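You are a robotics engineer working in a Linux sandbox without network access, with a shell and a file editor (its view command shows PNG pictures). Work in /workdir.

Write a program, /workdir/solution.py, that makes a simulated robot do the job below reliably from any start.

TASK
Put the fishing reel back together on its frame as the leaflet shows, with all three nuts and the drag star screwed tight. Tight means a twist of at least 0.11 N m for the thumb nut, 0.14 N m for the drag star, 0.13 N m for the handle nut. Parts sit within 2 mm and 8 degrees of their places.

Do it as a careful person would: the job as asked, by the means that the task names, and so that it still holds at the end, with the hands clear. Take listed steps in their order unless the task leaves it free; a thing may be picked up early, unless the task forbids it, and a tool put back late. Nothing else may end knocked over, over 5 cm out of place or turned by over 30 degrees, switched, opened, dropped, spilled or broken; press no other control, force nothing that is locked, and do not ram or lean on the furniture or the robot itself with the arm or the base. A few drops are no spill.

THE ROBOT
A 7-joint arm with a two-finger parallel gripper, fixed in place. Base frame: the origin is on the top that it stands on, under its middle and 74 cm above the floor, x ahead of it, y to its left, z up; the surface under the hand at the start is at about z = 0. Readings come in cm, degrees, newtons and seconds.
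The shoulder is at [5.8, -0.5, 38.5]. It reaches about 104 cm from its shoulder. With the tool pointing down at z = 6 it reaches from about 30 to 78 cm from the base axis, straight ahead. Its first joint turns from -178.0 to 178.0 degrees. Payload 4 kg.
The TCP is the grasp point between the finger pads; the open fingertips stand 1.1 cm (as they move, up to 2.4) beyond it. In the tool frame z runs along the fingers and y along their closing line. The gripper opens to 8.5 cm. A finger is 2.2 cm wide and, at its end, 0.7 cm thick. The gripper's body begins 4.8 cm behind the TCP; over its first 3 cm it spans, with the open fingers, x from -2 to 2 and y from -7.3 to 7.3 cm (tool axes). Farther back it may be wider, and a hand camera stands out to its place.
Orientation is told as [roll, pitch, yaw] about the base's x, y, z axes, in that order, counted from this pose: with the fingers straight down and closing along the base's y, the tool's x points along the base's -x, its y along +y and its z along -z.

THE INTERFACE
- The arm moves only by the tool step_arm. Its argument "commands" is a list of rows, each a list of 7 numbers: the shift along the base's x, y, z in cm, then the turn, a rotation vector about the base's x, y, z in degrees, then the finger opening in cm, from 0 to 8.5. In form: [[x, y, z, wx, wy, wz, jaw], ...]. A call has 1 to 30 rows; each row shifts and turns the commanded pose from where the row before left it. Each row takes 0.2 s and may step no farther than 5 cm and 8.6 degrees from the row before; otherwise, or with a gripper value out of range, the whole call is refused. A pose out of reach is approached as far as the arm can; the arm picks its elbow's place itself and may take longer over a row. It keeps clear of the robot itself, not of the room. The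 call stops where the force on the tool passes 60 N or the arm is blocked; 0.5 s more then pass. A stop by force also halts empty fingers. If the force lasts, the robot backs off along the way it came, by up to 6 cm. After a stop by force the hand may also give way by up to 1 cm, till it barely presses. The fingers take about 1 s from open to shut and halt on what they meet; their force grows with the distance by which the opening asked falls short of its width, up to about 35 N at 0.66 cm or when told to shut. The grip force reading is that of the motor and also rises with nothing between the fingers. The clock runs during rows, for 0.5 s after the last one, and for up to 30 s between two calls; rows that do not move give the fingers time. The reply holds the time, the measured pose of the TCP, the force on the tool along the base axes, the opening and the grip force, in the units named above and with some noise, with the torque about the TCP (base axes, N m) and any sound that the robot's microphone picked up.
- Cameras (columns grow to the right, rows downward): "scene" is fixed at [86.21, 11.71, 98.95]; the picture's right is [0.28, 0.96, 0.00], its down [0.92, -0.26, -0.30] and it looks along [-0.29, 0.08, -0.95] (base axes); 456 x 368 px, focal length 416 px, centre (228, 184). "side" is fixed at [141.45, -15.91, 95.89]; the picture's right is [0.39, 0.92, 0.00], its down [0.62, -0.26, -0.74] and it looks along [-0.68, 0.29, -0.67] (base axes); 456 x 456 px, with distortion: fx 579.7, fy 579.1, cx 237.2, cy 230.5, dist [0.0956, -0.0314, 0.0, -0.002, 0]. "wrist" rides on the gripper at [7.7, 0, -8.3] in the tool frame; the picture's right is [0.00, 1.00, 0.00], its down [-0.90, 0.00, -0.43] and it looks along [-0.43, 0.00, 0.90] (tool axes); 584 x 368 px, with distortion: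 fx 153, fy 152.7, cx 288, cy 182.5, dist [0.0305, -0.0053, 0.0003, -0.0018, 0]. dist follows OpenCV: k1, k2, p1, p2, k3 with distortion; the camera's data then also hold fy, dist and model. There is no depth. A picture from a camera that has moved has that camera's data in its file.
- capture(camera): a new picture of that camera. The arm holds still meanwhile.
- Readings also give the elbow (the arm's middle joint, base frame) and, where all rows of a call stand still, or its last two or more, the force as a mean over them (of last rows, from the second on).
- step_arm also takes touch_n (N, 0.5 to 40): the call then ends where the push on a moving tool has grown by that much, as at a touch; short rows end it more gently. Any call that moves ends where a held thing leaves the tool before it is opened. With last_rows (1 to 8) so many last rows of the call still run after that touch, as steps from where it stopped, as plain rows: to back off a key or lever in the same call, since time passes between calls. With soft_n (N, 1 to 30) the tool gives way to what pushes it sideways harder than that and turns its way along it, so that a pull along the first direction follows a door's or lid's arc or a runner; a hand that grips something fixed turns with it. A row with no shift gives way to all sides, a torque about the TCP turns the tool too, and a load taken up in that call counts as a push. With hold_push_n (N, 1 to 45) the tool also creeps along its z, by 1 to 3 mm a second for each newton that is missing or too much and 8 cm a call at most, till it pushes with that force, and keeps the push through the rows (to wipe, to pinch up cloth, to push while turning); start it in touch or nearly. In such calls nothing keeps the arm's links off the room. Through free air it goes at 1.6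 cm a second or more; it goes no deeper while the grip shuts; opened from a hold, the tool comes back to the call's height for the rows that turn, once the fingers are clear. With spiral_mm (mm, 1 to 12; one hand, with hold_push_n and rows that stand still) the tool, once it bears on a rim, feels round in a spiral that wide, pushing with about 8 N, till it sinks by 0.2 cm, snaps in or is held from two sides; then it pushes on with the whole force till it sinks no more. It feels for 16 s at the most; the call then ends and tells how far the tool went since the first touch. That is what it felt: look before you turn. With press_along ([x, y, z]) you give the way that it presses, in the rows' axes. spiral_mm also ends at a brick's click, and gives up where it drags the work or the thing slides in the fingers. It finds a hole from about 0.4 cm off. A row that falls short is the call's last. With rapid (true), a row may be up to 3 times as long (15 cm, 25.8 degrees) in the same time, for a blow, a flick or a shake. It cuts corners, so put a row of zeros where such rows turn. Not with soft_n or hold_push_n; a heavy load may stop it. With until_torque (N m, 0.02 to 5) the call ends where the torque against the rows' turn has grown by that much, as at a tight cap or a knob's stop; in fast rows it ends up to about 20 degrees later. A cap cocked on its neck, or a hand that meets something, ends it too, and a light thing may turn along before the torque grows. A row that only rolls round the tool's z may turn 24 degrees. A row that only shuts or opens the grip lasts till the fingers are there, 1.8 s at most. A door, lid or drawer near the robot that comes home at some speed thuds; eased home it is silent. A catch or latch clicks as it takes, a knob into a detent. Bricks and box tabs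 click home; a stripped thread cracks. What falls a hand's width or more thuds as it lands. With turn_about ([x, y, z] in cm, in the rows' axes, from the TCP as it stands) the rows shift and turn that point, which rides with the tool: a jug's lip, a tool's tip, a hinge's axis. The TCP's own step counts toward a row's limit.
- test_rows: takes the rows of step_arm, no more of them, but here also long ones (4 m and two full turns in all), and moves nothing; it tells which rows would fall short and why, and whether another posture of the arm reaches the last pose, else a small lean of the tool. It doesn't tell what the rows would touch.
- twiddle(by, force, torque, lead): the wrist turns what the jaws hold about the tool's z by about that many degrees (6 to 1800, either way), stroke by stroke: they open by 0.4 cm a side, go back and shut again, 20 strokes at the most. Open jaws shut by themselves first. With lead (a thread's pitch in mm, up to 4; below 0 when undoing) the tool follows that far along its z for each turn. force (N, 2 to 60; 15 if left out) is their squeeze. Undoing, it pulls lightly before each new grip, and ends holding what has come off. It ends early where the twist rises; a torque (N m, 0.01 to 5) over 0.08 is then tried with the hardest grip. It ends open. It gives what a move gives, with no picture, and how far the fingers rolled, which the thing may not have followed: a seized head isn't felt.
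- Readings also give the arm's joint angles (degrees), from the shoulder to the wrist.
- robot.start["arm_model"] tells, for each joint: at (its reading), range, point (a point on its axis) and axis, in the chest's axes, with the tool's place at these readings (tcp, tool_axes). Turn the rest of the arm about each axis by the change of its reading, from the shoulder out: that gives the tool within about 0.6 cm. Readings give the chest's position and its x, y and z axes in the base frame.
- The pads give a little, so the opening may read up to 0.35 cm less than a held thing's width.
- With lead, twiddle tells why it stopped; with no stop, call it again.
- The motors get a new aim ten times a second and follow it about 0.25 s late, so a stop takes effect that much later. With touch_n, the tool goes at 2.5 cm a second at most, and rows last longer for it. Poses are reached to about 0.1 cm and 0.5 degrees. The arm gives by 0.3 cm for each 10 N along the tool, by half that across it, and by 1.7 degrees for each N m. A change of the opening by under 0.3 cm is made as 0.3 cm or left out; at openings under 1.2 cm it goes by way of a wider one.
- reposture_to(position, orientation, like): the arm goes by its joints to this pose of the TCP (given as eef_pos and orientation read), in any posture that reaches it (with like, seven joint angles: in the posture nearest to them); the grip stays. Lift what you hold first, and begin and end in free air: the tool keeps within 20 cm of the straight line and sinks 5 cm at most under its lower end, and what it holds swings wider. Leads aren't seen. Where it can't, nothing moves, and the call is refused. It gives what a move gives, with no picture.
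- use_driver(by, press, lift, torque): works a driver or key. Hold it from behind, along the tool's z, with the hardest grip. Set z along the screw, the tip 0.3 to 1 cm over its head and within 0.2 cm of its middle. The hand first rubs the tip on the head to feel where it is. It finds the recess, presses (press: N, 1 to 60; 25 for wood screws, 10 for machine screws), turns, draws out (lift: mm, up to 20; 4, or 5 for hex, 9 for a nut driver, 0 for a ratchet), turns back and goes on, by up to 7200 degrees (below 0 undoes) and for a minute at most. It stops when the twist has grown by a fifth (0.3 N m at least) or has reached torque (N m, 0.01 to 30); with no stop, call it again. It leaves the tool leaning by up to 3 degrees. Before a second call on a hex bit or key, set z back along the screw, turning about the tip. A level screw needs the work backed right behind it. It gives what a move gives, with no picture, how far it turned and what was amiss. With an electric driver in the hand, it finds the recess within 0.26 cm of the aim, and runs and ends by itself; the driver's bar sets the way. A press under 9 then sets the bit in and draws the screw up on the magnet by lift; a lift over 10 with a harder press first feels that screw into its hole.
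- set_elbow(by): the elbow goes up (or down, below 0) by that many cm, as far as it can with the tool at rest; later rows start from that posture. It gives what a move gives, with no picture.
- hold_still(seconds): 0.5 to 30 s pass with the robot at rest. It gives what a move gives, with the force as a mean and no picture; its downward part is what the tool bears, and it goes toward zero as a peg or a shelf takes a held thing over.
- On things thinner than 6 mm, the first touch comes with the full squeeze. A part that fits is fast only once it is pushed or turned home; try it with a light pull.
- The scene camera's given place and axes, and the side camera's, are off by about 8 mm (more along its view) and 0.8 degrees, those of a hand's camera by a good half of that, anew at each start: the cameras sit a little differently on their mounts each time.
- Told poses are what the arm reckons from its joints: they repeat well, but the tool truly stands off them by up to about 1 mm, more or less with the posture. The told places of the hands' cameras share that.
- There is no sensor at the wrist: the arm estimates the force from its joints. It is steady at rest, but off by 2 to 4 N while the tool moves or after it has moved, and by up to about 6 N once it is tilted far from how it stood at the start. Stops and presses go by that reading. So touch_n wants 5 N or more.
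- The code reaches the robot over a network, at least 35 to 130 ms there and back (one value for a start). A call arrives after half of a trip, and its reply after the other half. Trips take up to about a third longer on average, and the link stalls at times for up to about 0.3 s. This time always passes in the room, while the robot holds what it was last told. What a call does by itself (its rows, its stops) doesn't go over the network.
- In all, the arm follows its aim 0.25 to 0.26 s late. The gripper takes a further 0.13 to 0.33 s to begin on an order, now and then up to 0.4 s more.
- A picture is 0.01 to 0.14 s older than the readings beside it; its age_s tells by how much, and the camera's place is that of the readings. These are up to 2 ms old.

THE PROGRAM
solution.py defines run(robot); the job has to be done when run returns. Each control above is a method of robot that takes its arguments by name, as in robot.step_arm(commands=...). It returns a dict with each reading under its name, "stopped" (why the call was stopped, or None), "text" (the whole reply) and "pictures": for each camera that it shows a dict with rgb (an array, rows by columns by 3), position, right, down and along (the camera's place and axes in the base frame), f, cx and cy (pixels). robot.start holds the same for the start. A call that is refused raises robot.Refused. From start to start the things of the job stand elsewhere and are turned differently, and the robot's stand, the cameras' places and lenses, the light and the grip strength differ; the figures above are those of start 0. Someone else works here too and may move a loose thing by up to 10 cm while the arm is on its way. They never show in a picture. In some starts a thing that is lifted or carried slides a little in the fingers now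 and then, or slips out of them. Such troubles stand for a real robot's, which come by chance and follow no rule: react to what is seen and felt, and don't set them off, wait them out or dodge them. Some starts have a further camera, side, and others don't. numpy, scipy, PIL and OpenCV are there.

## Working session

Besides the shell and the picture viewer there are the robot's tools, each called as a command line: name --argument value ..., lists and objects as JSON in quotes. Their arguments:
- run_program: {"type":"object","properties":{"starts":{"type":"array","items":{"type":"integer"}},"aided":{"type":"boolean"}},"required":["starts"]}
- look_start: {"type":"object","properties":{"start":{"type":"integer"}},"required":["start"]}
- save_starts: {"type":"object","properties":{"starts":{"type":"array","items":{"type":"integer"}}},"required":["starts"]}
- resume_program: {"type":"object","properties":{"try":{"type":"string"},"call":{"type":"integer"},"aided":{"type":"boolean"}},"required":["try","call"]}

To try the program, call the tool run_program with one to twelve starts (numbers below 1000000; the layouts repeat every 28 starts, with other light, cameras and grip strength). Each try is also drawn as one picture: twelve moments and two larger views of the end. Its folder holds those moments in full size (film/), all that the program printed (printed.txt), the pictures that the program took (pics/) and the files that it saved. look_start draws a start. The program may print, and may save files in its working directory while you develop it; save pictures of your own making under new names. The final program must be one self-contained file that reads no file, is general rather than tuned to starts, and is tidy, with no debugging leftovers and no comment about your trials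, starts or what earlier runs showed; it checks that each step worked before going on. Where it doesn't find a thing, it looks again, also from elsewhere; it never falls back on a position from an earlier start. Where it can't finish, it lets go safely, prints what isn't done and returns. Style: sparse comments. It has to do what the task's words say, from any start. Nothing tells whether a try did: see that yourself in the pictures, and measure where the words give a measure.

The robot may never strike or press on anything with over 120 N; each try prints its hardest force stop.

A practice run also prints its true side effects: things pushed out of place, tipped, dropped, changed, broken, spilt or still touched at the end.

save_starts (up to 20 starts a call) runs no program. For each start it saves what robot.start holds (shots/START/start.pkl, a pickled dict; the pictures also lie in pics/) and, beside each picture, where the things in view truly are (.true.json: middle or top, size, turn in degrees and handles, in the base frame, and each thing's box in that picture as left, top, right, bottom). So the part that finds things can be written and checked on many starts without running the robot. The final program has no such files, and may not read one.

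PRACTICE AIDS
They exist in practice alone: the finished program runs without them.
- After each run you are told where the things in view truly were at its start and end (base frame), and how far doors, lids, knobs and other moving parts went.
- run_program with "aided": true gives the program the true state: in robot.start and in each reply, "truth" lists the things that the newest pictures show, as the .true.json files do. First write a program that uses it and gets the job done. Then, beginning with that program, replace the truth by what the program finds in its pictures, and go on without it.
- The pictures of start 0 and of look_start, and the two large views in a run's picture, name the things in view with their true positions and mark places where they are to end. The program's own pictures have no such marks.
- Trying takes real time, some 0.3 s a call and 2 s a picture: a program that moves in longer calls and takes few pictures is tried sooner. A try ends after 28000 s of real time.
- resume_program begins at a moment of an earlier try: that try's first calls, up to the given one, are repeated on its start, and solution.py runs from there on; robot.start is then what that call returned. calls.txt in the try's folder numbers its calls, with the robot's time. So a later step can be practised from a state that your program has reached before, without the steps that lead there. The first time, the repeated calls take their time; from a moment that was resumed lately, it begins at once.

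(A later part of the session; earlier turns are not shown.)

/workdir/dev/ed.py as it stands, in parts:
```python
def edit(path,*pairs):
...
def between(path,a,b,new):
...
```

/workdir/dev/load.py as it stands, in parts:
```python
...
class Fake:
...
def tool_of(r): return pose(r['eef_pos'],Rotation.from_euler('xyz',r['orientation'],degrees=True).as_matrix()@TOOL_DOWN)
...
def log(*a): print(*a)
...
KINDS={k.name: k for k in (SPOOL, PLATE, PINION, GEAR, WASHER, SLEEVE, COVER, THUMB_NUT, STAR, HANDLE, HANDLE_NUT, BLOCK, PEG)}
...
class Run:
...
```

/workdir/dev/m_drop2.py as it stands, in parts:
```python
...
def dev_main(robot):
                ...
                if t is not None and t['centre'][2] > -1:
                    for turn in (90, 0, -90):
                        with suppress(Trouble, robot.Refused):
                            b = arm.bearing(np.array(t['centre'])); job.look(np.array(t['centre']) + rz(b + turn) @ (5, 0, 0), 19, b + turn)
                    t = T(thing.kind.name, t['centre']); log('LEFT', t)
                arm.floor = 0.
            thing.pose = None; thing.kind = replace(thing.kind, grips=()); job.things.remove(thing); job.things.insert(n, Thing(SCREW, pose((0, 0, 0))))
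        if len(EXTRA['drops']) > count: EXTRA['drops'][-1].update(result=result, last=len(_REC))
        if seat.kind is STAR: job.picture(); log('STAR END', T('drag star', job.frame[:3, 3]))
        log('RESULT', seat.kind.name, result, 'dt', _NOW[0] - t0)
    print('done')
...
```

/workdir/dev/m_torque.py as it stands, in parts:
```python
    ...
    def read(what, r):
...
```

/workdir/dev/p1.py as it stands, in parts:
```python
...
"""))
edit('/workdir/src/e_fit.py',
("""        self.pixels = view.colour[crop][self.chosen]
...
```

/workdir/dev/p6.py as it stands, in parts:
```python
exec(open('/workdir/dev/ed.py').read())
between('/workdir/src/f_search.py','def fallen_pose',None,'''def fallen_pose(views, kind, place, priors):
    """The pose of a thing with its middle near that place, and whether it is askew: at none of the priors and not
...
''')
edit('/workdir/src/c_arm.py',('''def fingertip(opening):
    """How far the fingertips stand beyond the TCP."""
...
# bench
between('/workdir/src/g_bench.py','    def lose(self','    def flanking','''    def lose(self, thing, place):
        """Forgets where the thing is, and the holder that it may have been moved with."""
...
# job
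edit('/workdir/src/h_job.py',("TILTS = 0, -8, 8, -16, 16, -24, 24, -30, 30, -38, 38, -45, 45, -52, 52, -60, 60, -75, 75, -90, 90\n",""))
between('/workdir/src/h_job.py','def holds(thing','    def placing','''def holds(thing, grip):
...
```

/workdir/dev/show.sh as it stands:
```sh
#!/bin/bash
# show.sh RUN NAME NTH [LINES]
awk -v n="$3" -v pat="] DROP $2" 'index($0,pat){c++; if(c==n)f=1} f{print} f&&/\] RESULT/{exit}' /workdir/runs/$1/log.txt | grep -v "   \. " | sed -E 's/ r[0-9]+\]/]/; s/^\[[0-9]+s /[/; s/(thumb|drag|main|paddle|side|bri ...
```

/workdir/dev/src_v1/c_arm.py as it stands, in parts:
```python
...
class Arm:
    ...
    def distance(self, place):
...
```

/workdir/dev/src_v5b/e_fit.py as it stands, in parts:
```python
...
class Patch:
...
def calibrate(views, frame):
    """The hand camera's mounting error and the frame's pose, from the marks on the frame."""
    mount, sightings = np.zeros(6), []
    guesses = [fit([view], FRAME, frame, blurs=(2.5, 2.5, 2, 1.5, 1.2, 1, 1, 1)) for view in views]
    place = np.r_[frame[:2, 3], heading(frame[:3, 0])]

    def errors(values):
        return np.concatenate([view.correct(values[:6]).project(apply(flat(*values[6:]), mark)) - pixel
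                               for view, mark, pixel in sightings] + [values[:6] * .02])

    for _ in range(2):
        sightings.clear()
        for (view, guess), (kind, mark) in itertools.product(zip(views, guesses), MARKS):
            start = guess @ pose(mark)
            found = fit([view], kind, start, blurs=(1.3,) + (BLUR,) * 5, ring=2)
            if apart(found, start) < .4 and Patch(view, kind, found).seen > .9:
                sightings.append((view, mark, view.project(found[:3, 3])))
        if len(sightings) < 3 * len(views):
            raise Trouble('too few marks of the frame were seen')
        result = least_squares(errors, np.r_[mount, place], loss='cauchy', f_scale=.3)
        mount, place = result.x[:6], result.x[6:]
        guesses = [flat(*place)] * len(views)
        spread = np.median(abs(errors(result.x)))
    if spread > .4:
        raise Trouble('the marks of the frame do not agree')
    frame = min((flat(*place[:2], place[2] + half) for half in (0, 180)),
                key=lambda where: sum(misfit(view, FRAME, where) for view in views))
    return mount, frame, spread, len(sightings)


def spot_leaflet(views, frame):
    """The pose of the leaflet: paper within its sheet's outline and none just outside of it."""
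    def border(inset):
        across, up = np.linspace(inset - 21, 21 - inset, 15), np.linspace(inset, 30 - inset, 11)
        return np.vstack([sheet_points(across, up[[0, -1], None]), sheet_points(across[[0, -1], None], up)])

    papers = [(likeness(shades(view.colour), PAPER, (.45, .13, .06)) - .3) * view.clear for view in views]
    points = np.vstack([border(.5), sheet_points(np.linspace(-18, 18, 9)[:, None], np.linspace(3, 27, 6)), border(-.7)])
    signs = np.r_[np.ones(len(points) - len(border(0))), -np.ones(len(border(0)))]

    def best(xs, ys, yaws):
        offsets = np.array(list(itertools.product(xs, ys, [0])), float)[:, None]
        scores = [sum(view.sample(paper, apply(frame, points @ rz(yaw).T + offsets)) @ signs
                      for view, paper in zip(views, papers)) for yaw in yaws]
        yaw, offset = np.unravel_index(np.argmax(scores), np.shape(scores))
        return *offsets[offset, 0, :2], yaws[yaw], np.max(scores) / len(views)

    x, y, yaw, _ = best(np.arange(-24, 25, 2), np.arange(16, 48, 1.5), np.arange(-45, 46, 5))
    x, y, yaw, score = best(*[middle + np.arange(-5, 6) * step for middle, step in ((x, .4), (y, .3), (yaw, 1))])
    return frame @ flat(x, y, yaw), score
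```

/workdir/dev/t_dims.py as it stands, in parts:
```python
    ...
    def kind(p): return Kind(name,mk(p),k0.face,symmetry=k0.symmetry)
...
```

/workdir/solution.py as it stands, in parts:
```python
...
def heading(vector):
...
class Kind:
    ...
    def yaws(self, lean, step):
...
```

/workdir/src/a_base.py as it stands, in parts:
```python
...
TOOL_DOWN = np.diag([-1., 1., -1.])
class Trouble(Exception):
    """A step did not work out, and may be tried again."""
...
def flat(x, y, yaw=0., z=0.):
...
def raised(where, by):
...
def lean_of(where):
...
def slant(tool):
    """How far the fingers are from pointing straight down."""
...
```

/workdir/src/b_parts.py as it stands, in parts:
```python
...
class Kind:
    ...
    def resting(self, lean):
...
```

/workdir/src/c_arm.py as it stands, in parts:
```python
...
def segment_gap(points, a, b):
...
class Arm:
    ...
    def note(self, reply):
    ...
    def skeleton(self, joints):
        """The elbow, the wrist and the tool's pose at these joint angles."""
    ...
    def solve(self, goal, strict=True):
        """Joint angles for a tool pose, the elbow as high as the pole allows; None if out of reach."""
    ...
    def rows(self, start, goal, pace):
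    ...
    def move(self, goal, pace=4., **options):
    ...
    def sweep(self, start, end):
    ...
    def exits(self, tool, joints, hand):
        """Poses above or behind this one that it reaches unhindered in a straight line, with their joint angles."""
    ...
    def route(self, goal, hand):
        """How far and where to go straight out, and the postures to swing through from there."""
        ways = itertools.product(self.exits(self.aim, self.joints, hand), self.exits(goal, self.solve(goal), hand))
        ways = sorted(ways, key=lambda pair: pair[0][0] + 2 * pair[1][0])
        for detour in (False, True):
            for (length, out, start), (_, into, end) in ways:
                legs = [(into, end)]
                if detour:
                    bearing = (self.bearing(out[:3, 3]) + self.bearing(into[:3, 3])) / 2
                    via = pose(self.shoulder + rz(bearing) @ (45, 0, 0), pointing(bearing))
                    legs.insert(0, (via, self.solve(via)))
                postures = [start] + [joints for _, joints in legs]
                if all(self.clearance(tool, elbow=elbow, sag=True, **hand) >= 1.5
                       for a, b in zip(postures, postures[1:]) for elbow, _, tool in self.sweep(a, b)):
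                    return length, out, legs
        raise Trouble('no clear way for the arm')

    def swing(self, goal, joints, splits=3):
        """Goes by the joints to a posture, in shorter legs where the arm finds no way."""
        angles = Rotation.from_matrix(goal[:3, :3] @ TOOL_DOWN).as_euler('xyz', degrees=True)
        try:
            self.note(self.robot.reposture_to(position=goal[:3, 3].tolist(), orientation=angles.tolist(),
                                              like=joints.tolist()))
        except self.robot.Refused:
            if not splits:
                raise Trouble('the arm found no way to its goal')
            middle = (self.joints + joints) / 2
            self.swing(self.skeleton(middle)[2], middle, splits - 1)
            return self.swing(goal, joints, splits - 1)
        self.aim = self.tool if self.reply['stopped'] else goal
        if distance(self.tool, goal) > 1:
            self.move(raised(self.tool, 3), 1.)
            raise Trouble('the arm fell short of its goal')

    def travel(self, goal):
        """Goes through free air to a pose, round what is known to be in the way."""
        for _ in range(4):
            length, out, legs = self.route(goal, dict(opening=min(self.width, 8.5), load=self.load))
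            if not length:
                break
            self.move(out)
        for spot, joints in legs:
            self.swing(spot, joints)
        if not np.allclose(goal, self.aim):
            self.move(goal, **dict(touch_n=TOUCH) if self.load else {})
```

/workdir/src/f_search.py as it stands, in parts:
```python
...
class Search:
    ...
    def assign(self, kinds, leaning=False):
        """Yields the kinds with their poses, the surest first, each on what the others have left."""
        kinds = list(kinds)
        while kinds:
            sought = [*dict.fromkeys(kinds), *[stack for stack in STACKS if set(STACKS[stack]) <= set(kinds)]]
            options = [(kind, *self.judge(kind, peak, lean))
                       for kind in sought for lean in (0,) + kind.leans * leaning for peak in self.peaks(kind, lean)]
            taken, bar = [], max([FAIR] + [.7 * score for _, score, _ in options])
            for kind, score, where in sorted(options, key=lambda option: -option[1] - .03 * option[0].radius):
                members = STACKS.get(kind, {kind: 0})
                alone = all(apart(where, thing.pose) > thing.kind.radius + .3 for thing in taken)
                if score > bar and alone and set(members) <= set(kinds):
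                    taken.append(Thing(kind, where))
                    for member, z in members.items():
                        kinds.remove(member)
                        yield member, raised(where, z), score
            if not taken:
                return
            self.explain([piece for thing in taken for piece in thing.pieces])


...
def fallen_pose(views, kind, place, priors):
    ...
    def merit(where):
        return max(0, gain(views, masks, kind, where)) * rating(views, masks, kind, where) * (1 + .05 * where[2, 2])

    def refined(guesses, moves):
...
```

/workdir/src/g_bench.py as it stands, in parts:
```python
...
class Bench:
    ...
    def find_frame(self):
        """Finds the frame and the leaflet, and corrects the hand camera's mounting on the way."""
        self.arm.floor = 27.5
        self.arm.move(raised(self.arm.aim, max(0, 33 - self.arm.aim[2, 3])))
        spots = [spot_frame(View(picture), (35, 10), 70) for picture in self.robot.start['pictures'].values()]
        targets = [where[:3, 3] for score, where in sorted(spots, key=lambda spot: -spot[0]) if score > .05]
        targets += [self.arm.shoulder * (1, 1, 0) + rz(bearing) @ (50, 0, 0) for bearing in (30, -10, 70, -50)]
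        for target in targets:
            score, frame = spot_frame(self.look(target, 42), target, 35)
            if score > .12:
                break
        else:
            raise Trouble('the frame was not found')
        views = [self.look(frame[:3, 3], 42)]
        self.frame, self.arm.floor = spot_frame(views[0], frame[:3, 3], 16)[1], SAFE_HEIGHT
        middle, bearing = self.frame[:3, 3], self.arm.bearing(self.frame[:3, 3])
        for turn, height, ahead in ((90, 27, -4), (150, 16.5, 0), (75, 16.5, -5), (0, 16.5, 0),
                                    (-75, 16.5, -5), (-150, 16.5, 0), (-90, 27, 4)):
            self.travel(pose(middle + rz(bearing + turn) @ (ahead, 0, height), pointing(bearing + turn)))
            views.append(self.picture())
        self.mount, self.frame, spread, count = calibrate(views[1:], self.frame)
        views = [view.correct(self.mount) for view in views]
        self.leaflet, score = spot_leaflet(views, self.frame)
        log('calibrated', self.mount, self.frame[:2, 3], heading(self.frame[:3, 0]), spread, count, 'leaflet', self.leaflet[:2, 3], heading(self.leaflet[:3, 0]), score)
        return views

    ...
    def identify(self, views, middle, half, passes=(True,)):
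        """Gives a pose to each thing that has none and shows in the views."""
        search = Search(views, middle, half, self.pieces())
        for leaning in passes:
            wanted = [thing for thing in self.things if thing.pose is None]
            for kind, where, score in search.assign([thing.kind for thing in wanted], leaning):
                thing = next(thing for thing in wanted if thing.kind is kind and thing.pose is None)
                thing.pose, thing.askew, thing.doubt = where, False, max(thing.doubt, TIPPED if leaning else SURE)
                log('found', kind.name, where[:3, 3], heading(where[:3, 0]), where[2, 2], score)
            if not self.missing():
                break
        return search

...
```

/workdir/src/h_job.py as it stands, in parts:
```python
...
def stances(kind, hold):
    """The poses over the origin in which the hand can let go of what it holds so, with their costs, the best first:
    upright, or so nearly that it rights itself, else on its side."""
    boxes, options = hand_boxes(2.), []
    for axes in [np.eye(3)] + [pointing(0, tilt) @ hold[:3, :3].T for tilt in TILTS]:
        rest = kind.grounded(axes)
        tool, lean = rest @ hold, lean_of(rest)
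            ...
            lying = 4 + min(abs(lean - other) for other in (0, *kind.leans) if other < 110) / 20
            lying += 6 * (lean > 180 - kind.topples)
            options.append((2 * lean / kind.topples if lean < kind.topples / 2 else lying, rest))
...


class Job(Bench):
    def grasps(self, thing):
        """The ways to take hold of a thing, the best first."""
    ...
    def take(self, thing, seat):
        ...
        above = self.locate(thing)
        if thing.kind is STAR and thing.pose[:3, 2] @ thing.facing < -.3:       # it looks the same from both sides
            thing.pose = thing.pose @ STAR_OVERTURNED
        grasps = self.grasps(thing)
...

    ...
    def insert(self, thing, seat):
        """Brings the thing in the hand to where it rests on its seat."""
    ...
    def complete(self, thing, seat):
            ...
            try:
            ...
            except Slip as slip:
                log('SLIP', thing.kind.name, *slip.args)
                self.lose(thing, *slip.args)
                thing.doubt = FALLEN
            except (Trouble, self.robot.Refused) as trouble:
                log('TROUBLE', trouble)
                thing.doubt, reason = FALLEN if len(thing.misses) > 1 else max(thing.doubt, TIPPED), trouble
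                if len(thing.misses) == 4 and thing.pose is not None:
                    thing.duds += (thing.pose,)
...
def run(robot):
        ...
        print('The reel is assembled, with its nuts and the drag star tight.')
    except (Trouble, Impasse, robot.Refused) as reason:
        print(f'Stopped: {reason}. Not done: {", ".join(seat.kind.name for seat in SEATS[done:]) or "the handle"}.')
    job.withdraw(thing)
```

```bash
cd /workdir; export OMP_NUM_THREADS=1; ls runs | tail -9; python dev/t_drops.py 027; for k in 29 31 33 35 37 39 41 43; do echo "== $k"; awk '/FORCED FLIP/{f=1} /RESULT thumb nut/{n++} n>=2{print} /RESULT drag star/{exit}' runs/027_start$k/log.txt | grep -E "FORCED|likeliest|STAGE|TROUBLE|STAR END|RESULT drag|SLIP|grasp " | sed -E "s/ r[0-9]+\]/]/; s/^\[[0-9]+s /[/; s/drag star //; s/'size.*'tilt'/tilt/; s/ +/ /g" | cut -c1-100 | head -22; done
```

```text
026_start46
027_start29
027_start31
027_start33
027_start35
027_start37
027_start39
027_start41
027_start43
pinion 8 / 8
29 h19 r 0 at(-24, -0) z 0.7 t  0 a24 T ? OK
31 h17 r 0 at( -0, -0) z 9.6 t  0 a 0 T  OK
33 h23 r 0 at(  2,-29) z 0.7 t 90 a29 T ? OK
35 h 8 r17 at( -2,-19) z 0.7 t  0 a 3 T ? OK
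37 h19 r 5 at(  5,  4) z 2.7 t  0 a 3 T ??s OK
39 h23 r 0 at(  2,  9) z 0.7 t  0 a10 T ? OK
41 h23 r 2 at( -1, -7) z 0.7 t  0 a 5 T ?s? OK
43 h17 r 4 at( -4,  8) z 0.7 t  0 a 5 T ?s OK
drag washer 7 / 8
29 h22 r 3 at( -5, -5) z 2.2 t  0 a 6 T ?s OK
31 unseen ?TTT?T?T OK
33 h21 r 3 at( -6, -4) z 2.2 t  0 a 6 T ?TT?T?TT F:there is no way to t L2.2] t0
35 h18 r 6 at(-12, -1) z 0.2 t  0 a 7 T ? OK
37 h 9 r26 at(-24,-10) z 0.2 t  0 a 2 T ? OK
39 h11 r23 at(-27,  0) z 0.2 t180 a 6 T ? OK
41 unseen ? OK
43 h16 r13 at(-18, -2) z 0.2 t180 a 8 T ? OK
thumb nut 16 / 16
29 h19 r 4 at(-12,  1) z 0.9 t 90 a 8 T ?s OK
29 h15 r15 at( 23, 13) z 0.9 t 90 a12 T ?s OK
31 h20 r 1 at(  3, -1) z12.2 t 90 a 4 T ?s OK
31 h14 r11 at(  5,-16) z 0.9 t 90 a 6 T ?s OK
33 h 9 r12 at(  9, -8) z 0.9 t 90 a 1 T ?ss OK
33 h 9 r20 at( 19,  7) z 0.9 t 90 a 1 T ?s OK
35 h 9 r22 at( 11,-20) z 0.9 t 90 a 1 T ?s OK
35 h19 r 3 at(  6, 21) z 0.9 t 25 a22 T ??s OK
37 h16 r 9 at( 22, 15) z 0.8 t180 a19 T ? OK
37 h18 r 3 at( 27,-17) z 0.8 t  0 a29 T ??T??? OK
39 h25 r 9 at(-18,-12) z 0.9 t 90 a21 T ?s OK
39 h17 r 4 at(-13,  9) z 0.9 t 90 a19 T ?ss OK
41 h19 r12 at(  5, -9) z 0.9 t 90 a 3 T ?ss OK
41 h16 r 8 at( -2,  1) z12.2 t 90 a10 T ?TTT?s? OK
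43 h10 r14 at(  6,-17) z 0.9 t 90 a 5 T ?s OK
43 unseen ? OK
handle nut 6 / 8
29 h22 r 3 at(  8,-42) z 1.0 t 90 a40 F ?????? F: was not found L1.0] t90
31 h24 r 7 at(-22,-29) z 1.0 t 90 a32 T ?s OK
33 unseen ?ss OK-held
35 h21 r 2 at( 35,-13) z 1.0 t 90 a36 T ???s OK
37 h21 r 3 at(  2,-32) z 0.9 t  0 a30 T ? OK
39 h20 r 2 at( -2, -2) z12.2 t180 a 2 F ?????? F: was not found L12.2] t180
41 h25 r15 at(-17,-19) z 0.9 t  0 a11 T ? OK
43 h16 r22 at(-20, -9) z 0.9 t  0 a 0 T ? OK
== 29
[#536 p131] FORCED FLIP
[#539 p132] grasp direct False tilt 156.0 24.0 opening 5.6 of 32 r 15.233
[#554 p134] STAGE [46.03 10.05 0. ] -0.106
[#562 p136] grasp direct False tilt 45.0 45.0 opening 5.6 of 13 r 41.483
[#577 p138] STAGE [46.03 7.05 0. ] 1.0
[#585 p140] grasp direct True tilt 0.0 0.0 opening 5.28 of 12 r 40.648
[#608 p146] likeliest [-422.91 0. ]
[#627 p147] STAGE [28.03 40.05 0. ] -0.502
[#636 p149] grasp direct False tilt 164.0 16.0 opening 5.6 of 360 r 46.557
[#650 p151] STAGE [28.03 40.05 0. ] -0.244
[#658 p153] grasp direct False tilt 142.0 37.9 opening 5.6 of 83 r 45.759
[#661 p154] TROUBLE the has moved
[#665 p156] grasp direct True tilt 0.0 0.0 opening 5.28 of 12 r 45.536
[#688 p162] likeliest [-452.77 0. ]
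[#705 p163] STAGE [28.03 40.05 0. ] -0.505
[#714 p165] grasp direct False tilt 164.0 16.0 opening 5.6 of 364 r 46.608
[#725 p167] STAGE [28.03 40.05 0. ] -0.242
[#733 p169] grasp direct False tilt 142.0 38.0 opening 5.6 of 82 r 45.357
[#736 p170] TROUBLE the has moved
[#740 p172] grasp direct True tilt 0.0 0.0 opening 5.28 of 13 r 44.954
[#769 p178] likeliest [-420.15 0. ]
[#782 p179] STAGE [28.03 40.05 0. ] -0.5
== 31
[#591 p162] FORCED FLIP
[#594 p163] grasp direct False tilt 164.0 16.0 opening 5.6 of 373 r 50.309
[#610 p165] STAGE [26.9 35.89 0. ] -0.245
[#620 p168] grasp direct True tilt 0.0 0.0 opening 5.28 of 12 r 42.001
[#623 p169] TROUBLE the has moved
[#629 p172] grasp direct True tilt 0.0 0.0 opening 5.28 of 12 r 42.306
[#655 p178] likeliest [ 0. -255.59]
[#684 p179] STAR END {'name': 'drag star', 'centre': [45.1, 38.7, 13.5], tilt: 0, 'foot_top_z': [13.
[#684 p179] RESULT OK dt 277.8
== 33
[#683 p210] FORCED FLIP
[#686 p211] grasp direct False tilt 156.0 24.0 opening 5.6 of 116 r 81.549
[#697 p213] STAGE [60. 14.1 0. ] -0.103
[#705 p215] grasp direct False tilt 45.0 45.0 opening 5.6 of 15 r 55.758
[#718 p217] STAGE [60. 14.1 0. ] 1.0
[#726 p219] grasp direct True tilt 0.0 0.0 opening 5.28 of 12 r 55.871
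[#752 p225] likeliest [-651.22 0. ]
[#767 p226] STAGE [57. 17.1 0. ] -0.502
[#784 p228] TROUBLE there is no way to take hold of the drag star
[#795 p233] grasp direct False tilt 164.0 16.0 opening 5.6 of 329 r 54.923
[#807 p235] STAGE [57. 17.1 0. ] -0.237
[#815 p237] grasp direct False tilt 142.0 38.3 opening 5.6 of 88 r 53.636
[#818 p238] TROUBLE the has moved
[#822 p240] grasp direct True tilt 0.0 0.0 opening 5.28 of 12 r 53.842
[#849 p246] likeliest [-676.9 0. ]
[#864 p247] STAGE [57. 17.1 0. ] -0.503
[#881 p249] TROUBLE there is no way to take hold of the drag star
[#892 p254] grasp direct False tilt 164.0 16.0 opening 5.6 of 334 r 54.493
[#903 p256] STAGE [57. 17.1 0. ] -0.242
[#911 p258] grasp direct False tilt 142.0 38.0 opening 5.6 of 88 r 53.719
[#914 p259] TROUBLE the has moved
[#918 p261] grasp direct True tilt 0.0 0.0 opening 5.28 of 12 r 53.769
== 35
[#407 p107] FORCED FLIP
[#410 p108] grasp direct False tilt 164.0 16.0 opening 5.6 of 309 r 67.182
[#424 p110] STAGE [54.97 27.97 0. ] -0.237
[#432 p112] grasp direct True tilt 0.0 0.0 opening 5.28 of 13 r 56.31
[#458 p118] likeliest [ 0. -287.75]
[#485 p119] STAR END {'name': 'drag star', 'centre': [39.9, 31.3, 13.5], tilt: 0, 'foot_top_z': [13.
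[#485 p119] RESULT OK dt 241.5
== 37
[#496 p141] grasp direct False tilt 8.0 8.0 opening 5.6 of 12 r 73.548
[#509 p143] STAGE [60.17 31.38 0. ] 1.0
[#515 p144] grasp direct True tilt 0.0 0.0 opening 5.28 of 12 r 62.577
[#541 p150] likeliest [ 0. -275.23]
[#573 p151] STAR END {'name': 'drag star', 'centre': [59.1, 11.5, 13.5], tilt: 0, 'foot_top_z': [13.
[#573 p151] RESULT OK dt 227.9
== 39
[#449 p107] FORCED FLIP
[#452 p108] grasp direct False tilt 120.0 60.0 opening 5.6 of 6 r 96.276
[#466 p110] STAGE [58.15 14.15 0. ] 0.003
[#476 p113] grasp direct False tilt 135.0 45.0 opening 5.6 of 72 r 54.146
[#491 p115] STAGE [58.15 11.15 0. ] 0.005
[#501 p118] grasp direct False tilt 75.0 15.0 opening 5.6 of 68 r 53.488
[#513 p120] STAGE [58.15 11.15 0. ] 0.864
[#523 p123] grasp direct True tilt 0.0 0.0 opening 5.28 of 12 r 53.541
[#549 p129] likeliest [-392.56 0. ]
[#566 p130] STAGE [58.15 14.15 0. ] -0.503
[#576 p133] grasp direct False tilt 164.0 16.0 opening 5.6 of 290 r 54.396
[#588 p135] STAGE [58.15 14.15 0. ] -0.24
[#598 p138] grasp direct False tilt 142.0 38.1 opening 5.6 of 82 r 54.277
[#602 p139] TROUBLE the has moved
[#608 p142] grasp direct True tilt 0.0 0.0 opening 5.28 of 16 r 54.48
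[#633 p148] likeliest [-456.69 0. ]
[#651 p149] STAGE [58.15 14.15 0. ] -0.505
[#661 p152] grasp direct False tilt 164.0 16.0 opening 5.6 of 292 r 54.275
[#673 p154] STAGE [58.15 14.15 0. ] -0.24
[#683 p157] grasp direct False tilt 142.0 38.1 opening 5.6 of 82 r 54.14
[#687 p158] TROUBLE the has moved
[#693 p161] grasp direct True tilt 0.0 0.0 opening 5.28 of 16 r 54.263
== 41
[#576 p148] grasp direct True tilt 0.0 0.0 opening 5.28 of 12 r 64.15
[#602 p154] likeliest [ 0. -545.92]
[#637 p155] STAR END {'name': 'drag star', 'centre': [40.0, 31.3, 13.5], tilt: 0, 'foot_top_z': [13.
[#637 p155] RESULT OK dt 199.5
== 43
[#421 p106] FORCED FLIP
[#424 p107] grasp direct False tilt 164.0 16.0 opening 5.6 of 207 r 72.402
[#438 p109] STAGE [62.15 12.07 0. ] -0.239
[#446 p111] grasp direct True tilt 0.0 0.0 opening 5.28 of 12 r 58.07
[#472 p117] likeliest [ 0. -416.03]
[#503 p118] STAR END {'name': 'drag star', 'centre': [49.9, 21.3, 13.5], tilt: 0, 'foot_top_z': [13.
[#503 p118] RESULT OK dt 241.5
```

```bash
cd /workdir; export OMP_NUM_THREADS=1; for k in 29 33; do grep -B4 -A1 -E "passe[sd] 60|force on the tool (passed|was)|over 60|blocked" runs/027_start$k/log.txt | sed -E 's/ r[0-9]+\]/]/; s/ +/ /g' | cut -c1-300; echo; done;  dev/show.sh 027_start33 "drag washer" 1 150 | grep -v "\] fallen\|stray" | cut -c1-100 | head -40; dev/show.sh 027_start39 "handle nut" 1 14 | cut -c1-130
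```

```text
[1581s #784 p179] . step 1 p [26.26, 40.05, 3.28] o [-0.2, 60.1, -179.9] F [-1.4, 1.3, -0.9] w 5.25 g 0.0 q [78, 80, -30, 105, -84, -89, -1] ['mean force: [-1.46, 1.16, -0.86]']
[1581s #785 p179] . step 1 p [26.23, 40.02, 4.27] o [-0.2, 60.0, -179.9] F [-0.2, 1.8, -0.8] w 5.25 g 0.0 q [78, 79, -30, 106, -84, -90, -1] 
[1583s #786 p179] . step 1 p [23.66, 40.02, 5.78] o [-0.2, 60.1, -179.9] F [0.2, 2.7, -0.6] w 5.25 g 0.0 q [80, 78, -32, 107, -88, -91, -1] 
[1584s #787 p179] . step 1 p [23.61, 40.03, 8.83] o [-0.3, 60.0, 179.8] F [0.6, 1.2, -1.7] w 5.25 g 0.1 q [79, 74, -34, 109, -90, -92, 1] 
[1588s #788 p179] . repo 0 p [31.27, 31.31, 5.33] o [47.5, 28.7, -130.3] F [-1.2, 2.7, 1.8] w 5.31 g 0.0 q [77, 68, -14, 113, -98, -67, 50] ['stops so far: 1, the hardest at 60 N', 'stopped: the force on the tool passed its limit at 60 N (the readings are from after the stop); the commanded pose is 
[1589s #789 p179] . step 3 p [30.99, 31.65, 8.06] o [45.7, 28.6, -130.1] F [-2.6, 5.6, -5.1] w 5.31 g 0.0 q [76, 64, -16, 116, -98, -66, 52] ['stops so far: 1, the hardest at 60 N']

[741s #266 p77] . repo 0 p [39.19, 22.72, 8.35] o [0.1, 29.9, -121.8] F [-0.7, 1.8, -1.8] w 3.4 g 0.1 q [20, 49, -1, 140, 29, -37, 10] 
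[741s #267 p78] confirm drag washer [40.77 25.21 1.9 ] moved 0.047 up 1.0 score 0.634 2 
[742s #268 p78] . step 1 p [39.39, 22.91, 7.95] o [0.1, 29.9, -121.7] F [-1.8, 1.6, 0.0] w 3.4 g 0.2 q [20, 50, -1, 140, 29, -37, 10] 
[744s #269 p78] . step 5 {'touch_n': 8.0} p [40.35, 24.48, 4.58] o [0.2, 29.9, -121.8] F [-2.1, -0.5, 4.1] w 3.4 g 0.6 q [23, 56, 0, 136, 26, -40, 11] 
[746s #270 p78] . step 1 p [40.5, 24.43, 4.93] o [0.2, 30.0, -121.8] F [-2.5, 3.2, 5.4] w 0.0 g 13.0 q [22, 55, -1, 136, 26, -39, 11] ['mean force: [-2.04, -2.12, 6.0]', 'stops so far: 1, the hardest at 60 N', 'stopped in row 1: the force on the tool passed its limit at 60 N (the readings are from a
[748s #271 p78] . step 1 p [40.47, 24.4, 4.93] o [0.5, 30.3, -122.0] F [-1.1, 3.4, 0.6] w 3.4 g 0.1 q [23, 55, 0, 136, 25, -40, 11] ['mean force: [-1.06, 3.31, 0.96]', 'stops so far: 1, the hardest at 60 N']

[#175 p47] DROP washer share 0.778 from [ 0.02 -2.74 20.53] at [-5.61 -3.57 2.2 ] z 2.2 tilt 0 away 
[#182 p50] likeliest [ 0. -2447.8 -2501.67 -2547.54 -2688.11 -2865.22 -3115.89 -3686.12 -3959.63 -43
[#182 p50] SLIP washer [45.03 26.36 20.53]
[#182 p50] SEEK washer [45.03 26.36 0. ] 27
[#196 p56] confirm washer [39.48 25.66 1.89] moved 0.003 up 1.0 score 0.636 3 
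[#196 p56] grasp washer direct False tilt 24.0 24.0 opening 3.4 of 3 r 42.199
[#199 p57] confirm washer [39.5 25.62 1.89] moved 0.046 up 1.0 score 0.63 2 
[#207 p57] TROUBLE the grip missed the washer
[#213 p60] confirm washer [39.32 26.1 1.92] moved 0.002 up 1.0 score 0.621 3 
[#213 p60] SHOVE washer [39.32 26.1 0. ] 1.918 [ 1.41 -1.41 0. ] 45.0
[#224 p60] TROUBLE there is no way to take hold of the washer
[#224 p60] SEEK washer [40.74 24.69 0. ] 27
[#237 p66] confirm washer [39.85 25.7 1.94] moved 0.005 up 1.0 score 0.618 3 
[#237 p66] TROUBLE there is no way to take hold of the washer
[#243 p69] confirm washer [39.83 25.67 1.9 ] moved 0.001 up 1.0 score 0.623 3 
[#243 p69] grasp washer direct False tilt 24.0 24.0 opening 3.9 of 19 r 42.482
[#246 p70] confirm washer [39.83 25.66 1.9 ] moved 0.015 up 1.0 score 0.624 2 
[#250 p71] gripped washer 2.39 0.37
[#251 p71] SLIP washer [39.5 25.15 5.12]
[#251 p71] SEEK washer [39.5 25.15 0. ] 27
[#264 p77] confirm washer [40.76 25.25 1.9 ] moved 0.004 up 1.0 score 0.603 3 
[#264 p77] grasp washer direct False tilt 30.0 30.0 opening 3.4 of 6 r 42.976
[#267 p78] confirm washer [40.77 25.21 1.9 ] moved 0.047 up 1.0 score 0.634 2 
[#272 p78] TROUBLE the grip missed the washer
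[#278 p81] confirm washer [40.61 25.36 1.94] moved 0.005 up 1.0 score 0.625 3 
[#278 p81] grasp washer direct False tilt 30.0 30.0 opening 3.9 of 16 r 42.926
[#281 p82] confirm washer [40.62 25.36 1.94] moved 0.01 up 1.0 score 0.629 2 
[#286 p82] TROUBLE the grip missed the washer
[#292 p85] confirm washer [39.72 26.19 1.98] moved 0.003 up 1.0 score 0.614 3 
[#292 p85] TROUBLE there is no way to take hold of the washer
[#298 p88] confirm washer [39.7 26.21 1.99] moved 0.004 up 1.0 score 0.591 3 
[#298 p88] grasp washer direct False tilt 30.0 30.0 opening 3.4 of 7 r 42.71
[#302 p89] confirm washer [39.74 26.19 1.99] moved 0.039 up 1.0 score 0.584 2 
[#310 p89] TROUBLE the grip missed the washer
[#310 p89] SEEK washer [39.74 26.19 0. ] 27
[#324 p95] confirm washer [51.57 34.94 1.4 ] moved 0.372 up 0.0 score 0.257 3 
[#324 p95] confirm cover [56.29 39.28 0. ] moved 0.006 up 1.0 score 0.639 1 
[#324 p95] TROUBLE there is no way to take hold of the washer
[#328 p97] confirm washer [52.22 35.98 2.95] moved 0.185 up 0.0 score 0.266 2 
[#328 p97] SEEK washer [52.23 36.35 0. ] 27
[#882 p196] DROP handle nut share 0.875 from [-0.38 -2.26 19.5 ] at [-2.27 -2.23 12.2 ] z 12.2 tilt 180 away 1.89 intact False
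[#889 p199] likeliest [ 0. -1057.14 -1182.78]
[#889 p199] SLIP handle nut [54.79 26.89 19.5 ]
[#889 p199] SEEK handle nut [54.79 26.89 0. ] 27
[#895 p202] stray handle nut [57.49 16.54 1.65] 0.5
[#895 p202] stray handle nut [58.39 14.29 0.75] 0.395
[#901 p205] stray handle nut [57.09 15.34 1.5 ] 0.531
[#901 p205] stray handle nut [59.09 16.94 1.1 ] 0.375
[#901 p205] fallen handle nut [57.09 15.34 1.5 ] (array([57.47, 15.36, 0.88]), 140, 3) (array([57.21, 15.67, 2.02]), 140, 11) (arr
[#901 p205] confirm handle nut [55.39 15.99 0.37] moved 0.159 up -0.521 score 0.041 3 
[#907 p208] stray handle nut [57.19 15.09 1.5 ] 0.564
[#907 p208] stray handle nut [59.19 16.69 1.1 ] 0.391
[#907 p208] fallen handle nut [57.19 15.09 1.5 ] (array([57.53, 15.36, 0.88]), 140, 3) (array([57.37, 15.43, 1.85]), 140, 12) (arr
[#907 p208] confirm handle nut [57.7 14.61 3.05] moved 1.006 up -0.799 score 0.039 3 
```

```bash
cd /workdir; export OMP_NUM_THREADS=1; cat > dev/t_repo.py <<'E'
exec(open('/workdir/dev/load.py').read())
arm=Arm(Fake(0)); n=0; rows=[]
def bulge(a,b):
    P=np.array([t[:3,3] for _,_,t in arm.sweep(a,b)])
    return max(segment_gap(p[None],P[0],P[-1]+1e-6) for p in P), min(P[0,2],P[-1,2])-P[:,2].min()
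for f in sorted(sum([glob.glob(f'/workdir/runs/{r}_*/log.txt') for r in sys.argv[1:]],[])):
    prev=None
    for l in open(f):
        if 'REFUSED' in l: print(f[14:26],'REFUSED'); continue
        m=re.search(r"#(\d+) .* \. (\w+) .* p (\[.*?\]) o (\[.*?\]) .* q (\[.*?\])",l)
        if not m: continue
        p,o,q=map(eval,m.groups()[2:]); q=np.array(q,float)
        if m[2]=='repo' and prev is not None:
            n+=1; s=arm.solve(tool_of(dict(eef_pos=p,orientation=o)),False)
            b=bulge(prev,q); rows.append(b)
            if s is not None and abs(s-q).max()>25: print(f[14:26],m[1],'from',prev,'got',q,'like',s.round(),'bulge',np.round(b,1),np.round(bulge(prev,s),1))
        prev=q
R=np.array(rows); print(n,np.percentile(R,[50,90,99,99.9,100],axis=0), (R[:,0]>14).sum(), (R[:,1]>3.5).sum())
E
python dev/t_repo.py 019 027 | cut -c1-220 | tail -50
```

```text
019_start105 REFUSED
019_start108 236 from [  83.   33.   56.  110.  -34.   55. -165.] got [  18.   36.   16.  140.  -52.   40. -175.] like [  6.  36.   0. 140. -43.  33. 174.] bulge [4.  0.1] [4.6 0.3]
027_start29/ REFUSED
027_start29/ 505 from [ -8.  61.   0.  83. -15.  64. -17.] got [-94.  81. -44. 131. -52.  10. 170.] like [ -60.   65.   -0.  132.  -86.   57. -160.] bulge [5.9 4.5] [4.9 0.2]
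027_start29/ REFUSED
027_start29/ REFUSED
027_start29/ 788 from [ 79.  74. -34. 109. -90. -92.   1.] got [ 77.  68. -14. 113. -98. -67.  50.] like [  76.   68.  -16.  114.   83.   68. -130.] bulge [0.5 0. ] [35.7 11.1]
027_start31/ REFUSED
027_start31/ REFUSED
027_start31/ REFUSED
027_start31/ REFUSED
027_start31/ REFUSED
027_start31/ REFUSED
027_start31/ REFUSED
027_start31/ 556 from [59. 73. -1. 31.  5. 90. 17.] got [ 64.  72.  -9.  53.  16.   0. -23.] like [  67.   72.    0.   53.   88.   -4. -102.] bulge [6.9 4.1] [17.2  1.3]
027_start31/ 558 from [ 69.  71. -16.  75.  46. -91. -84.] got [ 77.  69. -34. 119. -91. -91.  -4.] like [ 78.  68. -33. 119.  89.  91. 176.] bulge [16.5  0.1] [34.9 17.4]
027_start31/ REFUSED
027_start31/ REFUSED
027_start31/ 609 from [  67.   65.  -22.   96.   46. -100.  -94.] got [ 78.  70. -34. 118. -91. -92.  -5.] like [ 76.  70. -37. 119.  89.  94. 175.] bulge [17.4  0. ] [35.9 15.7]
027_start33/ REFUSED
027_start33/ REFUSED
027_start33/ REFUSED
027_start33/ REFUSED
027_start39/ REFUSED
027_start39/ REFUSED
027_start39/ REFUSED
027_start39/ REFUSED
027_start39/ REFUSED
027_start41/ REFUSED
027_start41/ 538 from [46. 60. -1. 76. 36. 58. 53.] got [ 25.  53.  -1. 101.  47.   1.  23.] like [ 26.  53.  -0. 101.  11.   1.  59.] bulge [0.9 0.7] [3.7 1.8]
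027_start43/ 331 from [ -3.  79.   0.  41. -15.  95. -23.] got [-66.  68. -43. 125. -55.  14. 158.] like [ -35.   56.    0.  126.  -85.   52. -178.] bulge [2.5 2.3] [4.3 0. ]
2395 [[ 0.548  0.   ]
 [ 3.625  0.003]
 [12.602  2.414]
 [24.709  5.695]
 [30.445  7.818]] 19 14
```

```bash
cd /workdir; export OMP_NUM_THREADS=1; cat > /tmp/e.py <<'E'
exec(open('/workdir/dev/ed.py').read())
between('src/c_arm.py','    def swing(self','    def travel(self','''    def reposture(self, goal, joints):
        angles = Rotation.from_matrix(goal[:3, :3] @ TOOL_DOWN).as_euler('xyz', degrees=True)
        self.note(self.robot.reposture_to(position=goal[:3, 3].tolist(), orientation=angles.tolist(),
                                          like=joints.tolist()))
        self.aim = self.tool if self.reply['stopped'] else goal
        if distance(self.tool, goal) > 1:
            self.move(raised(self.tool, 3), 1.)
            raise Trouble('the arm fell short of its goal')

    def swing(self, goal, joints, splits=3):
        """Goes by the joints to a posture, in legs so short that the arm takes no other way than this."""
        path = np.array([tool[:3, 3] for _, _, tool in self.sweep(self.joints, joints)])
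        line = np.linspace(path[0], path[-1], len(path))
        if not splits or np.linalg.norm(path - line, axis=1).max() < 14 and line[:, 2].min() - path[:, 2].min() < 3.5:
            with suppress(self.robot.Refused):
                return self.reposture(goal, joints)
        if not splits:
            raise Trouble('the arm found no way to its goal')
        middle = (self.joints + joints) / 2
        self.swing(self.skeleton(middle)[2], middle, splits - 1)
        self.swing(goal, joints, splits - 1)

''')
edit('src/h_job.py',("lean > 180 - kind.topples","lean > 172 - kind.topples"),("@ thing.facing < -.3:       #","@ thing.facing < 0:       #"))
E
python /tmp/e.py; cat > /tmp/a.py <<'E'
exec(open('/workdir/dev/load.py').read())
print({k.name: round(172-k.topples) for k in KINDS.values()})
class F:
    def __init__(s,st): s.start=st
r=Run('027_start43'); job=Job(F(r.start)); job.frame=r.x['frame']; job.leaflet=r.x['leaflet']
for i,lean in ((9,180),(9,90),(7,180),(11,180),(11,140),(1,108),(5,107)):
  for xy in ((55,5),(30,10),(75,10)):
    t=job.things[i]; t.pose=flat(*xy,20)@t.kind.resting(lean); g=job.grasps(t)
    print(t.kind.name,lean,xy,len(g),g and (round(slant(g[0].hold)),[round(lean_of(w)) for _,w in stances(t.kind,g[0].hold)[:4]])); t.pose=None
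E
python /tmp/a.py; grep -h -A1 "REFUSED" runs/027_*/log.txt | grep -v REFUSED | grep -v "^--" | sed -E 's/ r[0-9]+\]/]/; s/ +/ /g' | cut -c1-150 | grep -vc "repo 0"
```

```text
{'line spool': 166, 'bridge plate': 101, 'pinion': 128, 'main gear': 100, 'drag washer': 89, 'drag sleeve': 111, 'side cover': 101, 'thumb nut': 140, 'drag star': 102, 'paddle handle': 128, 'handle nut': 131, 'spool block': 95, 'washer peg': 105}
drag star 180 (55, 5) 432 (156, [96, 104, 111, 118])
drag star 180 (30, 10) 134 (156, [96, 104, 111, 118])
drag star 180 (75, 10) 306 (156, [96, 104, 111, 118])
drag star 90 (55, 5) 15 (45, [0, 0, 7, 7])
drag star 90 (30, 10) 14 (45, [0, 0, 7, 7])
drag star 90 (75, 10) 62 (75, [15, 23, 30, 91])
thumb nut 180 (55, 5) 1518 (180, [120, 128, 135, 135])
thumb nut 180 (30, 10) 774 (172, [120, 127, 134, 142])
thumb nut 180 (75, 10) 1074 (180, [120, 128, 135, 135])
handle nut 180 (55, 5) 1518 (180, [120, 128, 135, 135])
handle nut 180 (30, 10) 768 (172, [112, 120, 127, 134])
handle nut 180 (75, 10) 1074 (180, [120, 128, 135, 135])
handle nut 140 (55, 5) 536 (156, [104, 111, 118, 126])
handle nut 140 (30, 10) 450 (156, [111, 118, 126, 132])
handle nut 140 (75, 10) 495 (156, [104, 111, 118, 126])
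bridge plate 108 (55, 5) 18 (52, [7, 14, 22, 28])
bridge plate 108 (30, 10) 20 (60, [0, 0, 8, 15])
bridge plate 108 (75, 10) 28 (75, [15, 23, 30, 99])
drag sleeve 107 (55, 5) 18 (52, [7, 14, 22, 28])
drag sleeve 107 (30, 10) 30 (60, [15, 22, 30, 105])
drag sleeve 107 (75, 10) 32 (75, [15, 23, 30, 105])
1
```

```bash
cd /workdir; export OMP_NUM_THREADS=1; cat > /tmp/e.py <<'E'
exec(open('/workdir/dev/ed.py').read())
edit('src/c_arm.py',
('''        ways = itertools.product(self.exits(self.aim, self.joints, hand), self.exits(goal, self.solve(goal), hand))
''','''        if (posture := self.solve(goal)) is None:
            raise Trouble('a pose is out of reach')
        ways = itertools.product(self.exits(self.aim, self.joints, hand), self.exits(goal, posture, hand))
'''),
("legs.insert(0, (via, self.solve(via)))","legs.insert(0, (via, self.solve(via, strict=False)))"))
edit('src/e_fit.py',
('''        spread = np.median(abs(errors(result.x)))
    if spread > .4:
''','''    if np.median(abs(errors(result.x))) > .4:
'''),
("    return mount, frame, spread, len(sightings)\n","    return mount, frame\n"),
("        return *offsets[offset, 0, :2], yaws[yaw], np.max(scores) / len(views)\n","        return *offsets[offset, 0, :2], yaws[yaw]\n"),
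('''    x, y, yaw, _ = best(np.arange(-24, 25, 2), np.arange(16, 48, 1.5), np.arange(-45, 46, 5))
    x, y, yaw, score = best(*[middle + np.arange(-5, 6) * step for middle, step in ((x, .4), (y, .3), (yaw, 1))])
    return frame @ flat(x, y, yaw), score
''','''    rough = best(np.arange(-24, 25, 2), np.arange(16, 48, 1.5), np.arange(-45, 46, 5))
    return frame @ flat(*best(*[middle + np.arange(-5, 6) * step for middle, step in zip(rough, (.4, .3, 1))]))
'''))
edit('src/f_search.py',("yield member, raised(where, z), score","yield member, raised(where, z)"))
edit('src/g_bench.py',
("self.mount, self.frame, spread, count = calibrate","self.mount, self.frame = calibrate"),
("self.leaflet, score = spot_leaflet","self.leaflet = spot_leaflet"),
(" spread, count, 'leaflet', self.leaflet[:2, 3], heading(self.leaflet[:3, 0]), score)"," 'leaflet', self.leaflet[:2, 3], heading(self.leaflet[:3, 0]))"),
("for kind, where, score in search.assign","for kind, where in search.assign"),
("where[2, 2], score)\n            if not self.missing","where[2, 2])\n            if not self.missing"))
edit('src/h_job.py',
('''                log('SLIP', thing.kind.name, *slip.args)
''','''                log('SLIP', thing.kind.name, *slip.args)
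                print(f'The {thing.kind.name} slipped out of the fingers; looking for it.')
'''),
('''                log('TROUBLE', trouble)
''','''                log('TROUBLE', trouble)
                print(f'Trying again, as {trouble}.')
'''),
('''    except (Trouble, Impasse, robot.Refused) as reason:
''','''    except Exception as reason:
        log(_tb.format_exc())
'''))
E
python /tmp/e.py; cat > dev/final.sh <<'E'
#!/bin/bash
# the final file: the sources without their log lines
cd /workdir; cat src/[a-y]_*.py | grep -vE '^\s*(log|tag)\(' | cat -s > /tmp/final0.py
cat src/[a-y]_*.py | grep -vE '^\s*(log|tag)\(' > solution.py; python -m py_compile solution.py
E
chmod +x dev/final.sh; dev/final.sh; wc solution.py; python -m pyflakes solution.py; python -m pycodestyle --max-line-length=120 solution.py | head -30; awk 'length>120{print FILENAME": "FNR": "length}' solution.py
python - <<'E'
import ast,re,collections
s=open('/workdir/solution.py').read(); t=ast.parse(s)
names=collections.Counter(re.findall(r'[A-Za-z_]\w*',s))
print('once:',[n.name for n in ast.walk(t) if isinstance(n,(ast.FunctionDef,ast.ClassDef)) and names[n.name]==1])
print('globals once:',[x.id for n in t.body if isinstance(n,ast.Assign) for g in n.targets for x in ast.walk(g) if isinstance(x,ast.Name) and names[x.id]==1])
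for f in ast.walk(t):
    if isinstance(f,ast.FunctionDef):
        st={x.id for x in ast.walk(f) if isinstance(x,ast.Name) and isinstance(x.ctx,ast.Store)}|{a.arg for a in f.args.args}
        ld={x.id for x in ast.walk(f) if isinstance(x,ast.Name) and isinstance(x.ctx,ast.Load)}
        if st-ld-{'_','self'}: print(f.name,st-ld-{'_','self'})
at=collections.Counter((x.attr,type(x.ctx).__name__) for x in ast.walk(t) if isinstance(x,ast.Attribute))
print('attrs never read',[a for a,c in at if c=='Store' and (a,'Load') not in at])
print('imports',[(a.asname or a.name) for n in t.body if isinstance(n,(ast.Import,ast.ImportFrom)) for a in n.names if names[a.asname or a.name]<2])
E
```

```text
 1832 11104 91482 solution.py
solution.py: 826: 122
solution.py: 1003: 122
solution.py: 1039: 125
solution.py: 1050: 122
solution.py: 1141: 122
solution.py: 1451: 127
solution.py: 1461: 121
solution.py: 1475: 124
solution.py: 1555: 128
solution.py: 1562: 124
once: []
globals once: []
attrs never read []
imports []
python3.13: No module named pyflakes
python3.13: No module named pycodestyle
```

```bash
cd /workdir; ls; ls src dev; wc -l solution.py src/*; cat dev/final.sh; awk 'length>120 {print FILENAME": "FNR": "length}' solution.py src/*.py
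```

```text
__pycache__
dev
pics
runs
shots
solution.py
src
start0
dev:
__pycache__
ba1.py
build.sh
devtail.py
ed.py
exp_asm.py
final.sh
frames.pkl
g1.py
g2.py
layouts.pkl
leaf.py
leans.pkl
load.py
m19.npy
m_crank.py
m_data.py
m_drop.py
m_drop2.py
m_ease.py
m_main.py
m_settle.py
m_strip.py
m_torque.py
mkresume.py
p1.py
p2.py
p3.py
p4.py
p5.py
p6.py
reproj.pkl
show.sh
slides.pkl
src_v1
src_v2
src_v3
src_v4
src_v5
src_v5b
stat1.py
t_any.py
t_any2.py
t_back.py
t_bias.py
t_chain.py
t_crop.py
t_dims.py
t_drops.py
t_egg.py
t_fallen.py
t_hand.py
t_hyaw.py
t_lean0.py
t_lean1.py
t_lp.py
t_lying.py
t_nut.py
t_odd.py
t_peak.py
t_plan.py
t_plate.py
t_plate2.py
t_repo.py
t_reproj.py
t_res.py
t_search.py
t_shaft.py
t_shove.py
t_show.py
t_slide.py
t_slide2.py
t_slips.py
t_tr.py
t_truth.py
t_yaw.py
t_yaw2.py
v.py
vis.py
xlib.py
yaw2.pkl

src:
a_base.py
b_parts.py
c_arm.py
d_view.py
e_fit.py
f_search.py
g_bench.py
h_job.py
  1832 solution.py
   132 src/a_base.py
   214 src/b_parts.py
   281 src/c_arm.py
   118 src/d_view.py
   160 src/e_fit.py
   286 src/f_search.py
   227 src/g_bench.py
   438 src/h_job.py
  3688 total
#!/bin/bash
# the final file: the sources without their log lines
cd /workdir; cat src/[a-y]_*.py | grep -vE '^\s*(log|tag)\(' | cat -s > /tmp/final0.py
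cat src/[a-y]_*.py | grep -vE '^\s*(log|tag)\(' > solution.py; python -m py_compile solution.py
solution.py: 826: 122
solution.py: 1003: 122
solution.py: 1039: 125
solution.py: 1050: 122
solution.py: 1141: 122
solution.py: 1451: 127
solution.py: 1461: 121
solution.py: 1475: 124
solution.py: 1555: 128
solution.py: 1562: 124
src/e_fit.py: 81: 122
src/f_search.py: 98: 122
src/f_search.py: 135: 125
src/f_search.py: 146: 122
src/f_search.py: 237: 122
src/f_search.py: 285: 136
src/g_bench.py: 81: 146
src/g_bench.py: 184: 148
src/h_job.py: 41: 127
src/h_job.py: 51: 121
src/h_job.py: 65: 124
src/h_job.py: 147: 128
src/h_job.py: 154: 124
src/h_job.py: 183: 194
src/h_job.py: 240: 150
```

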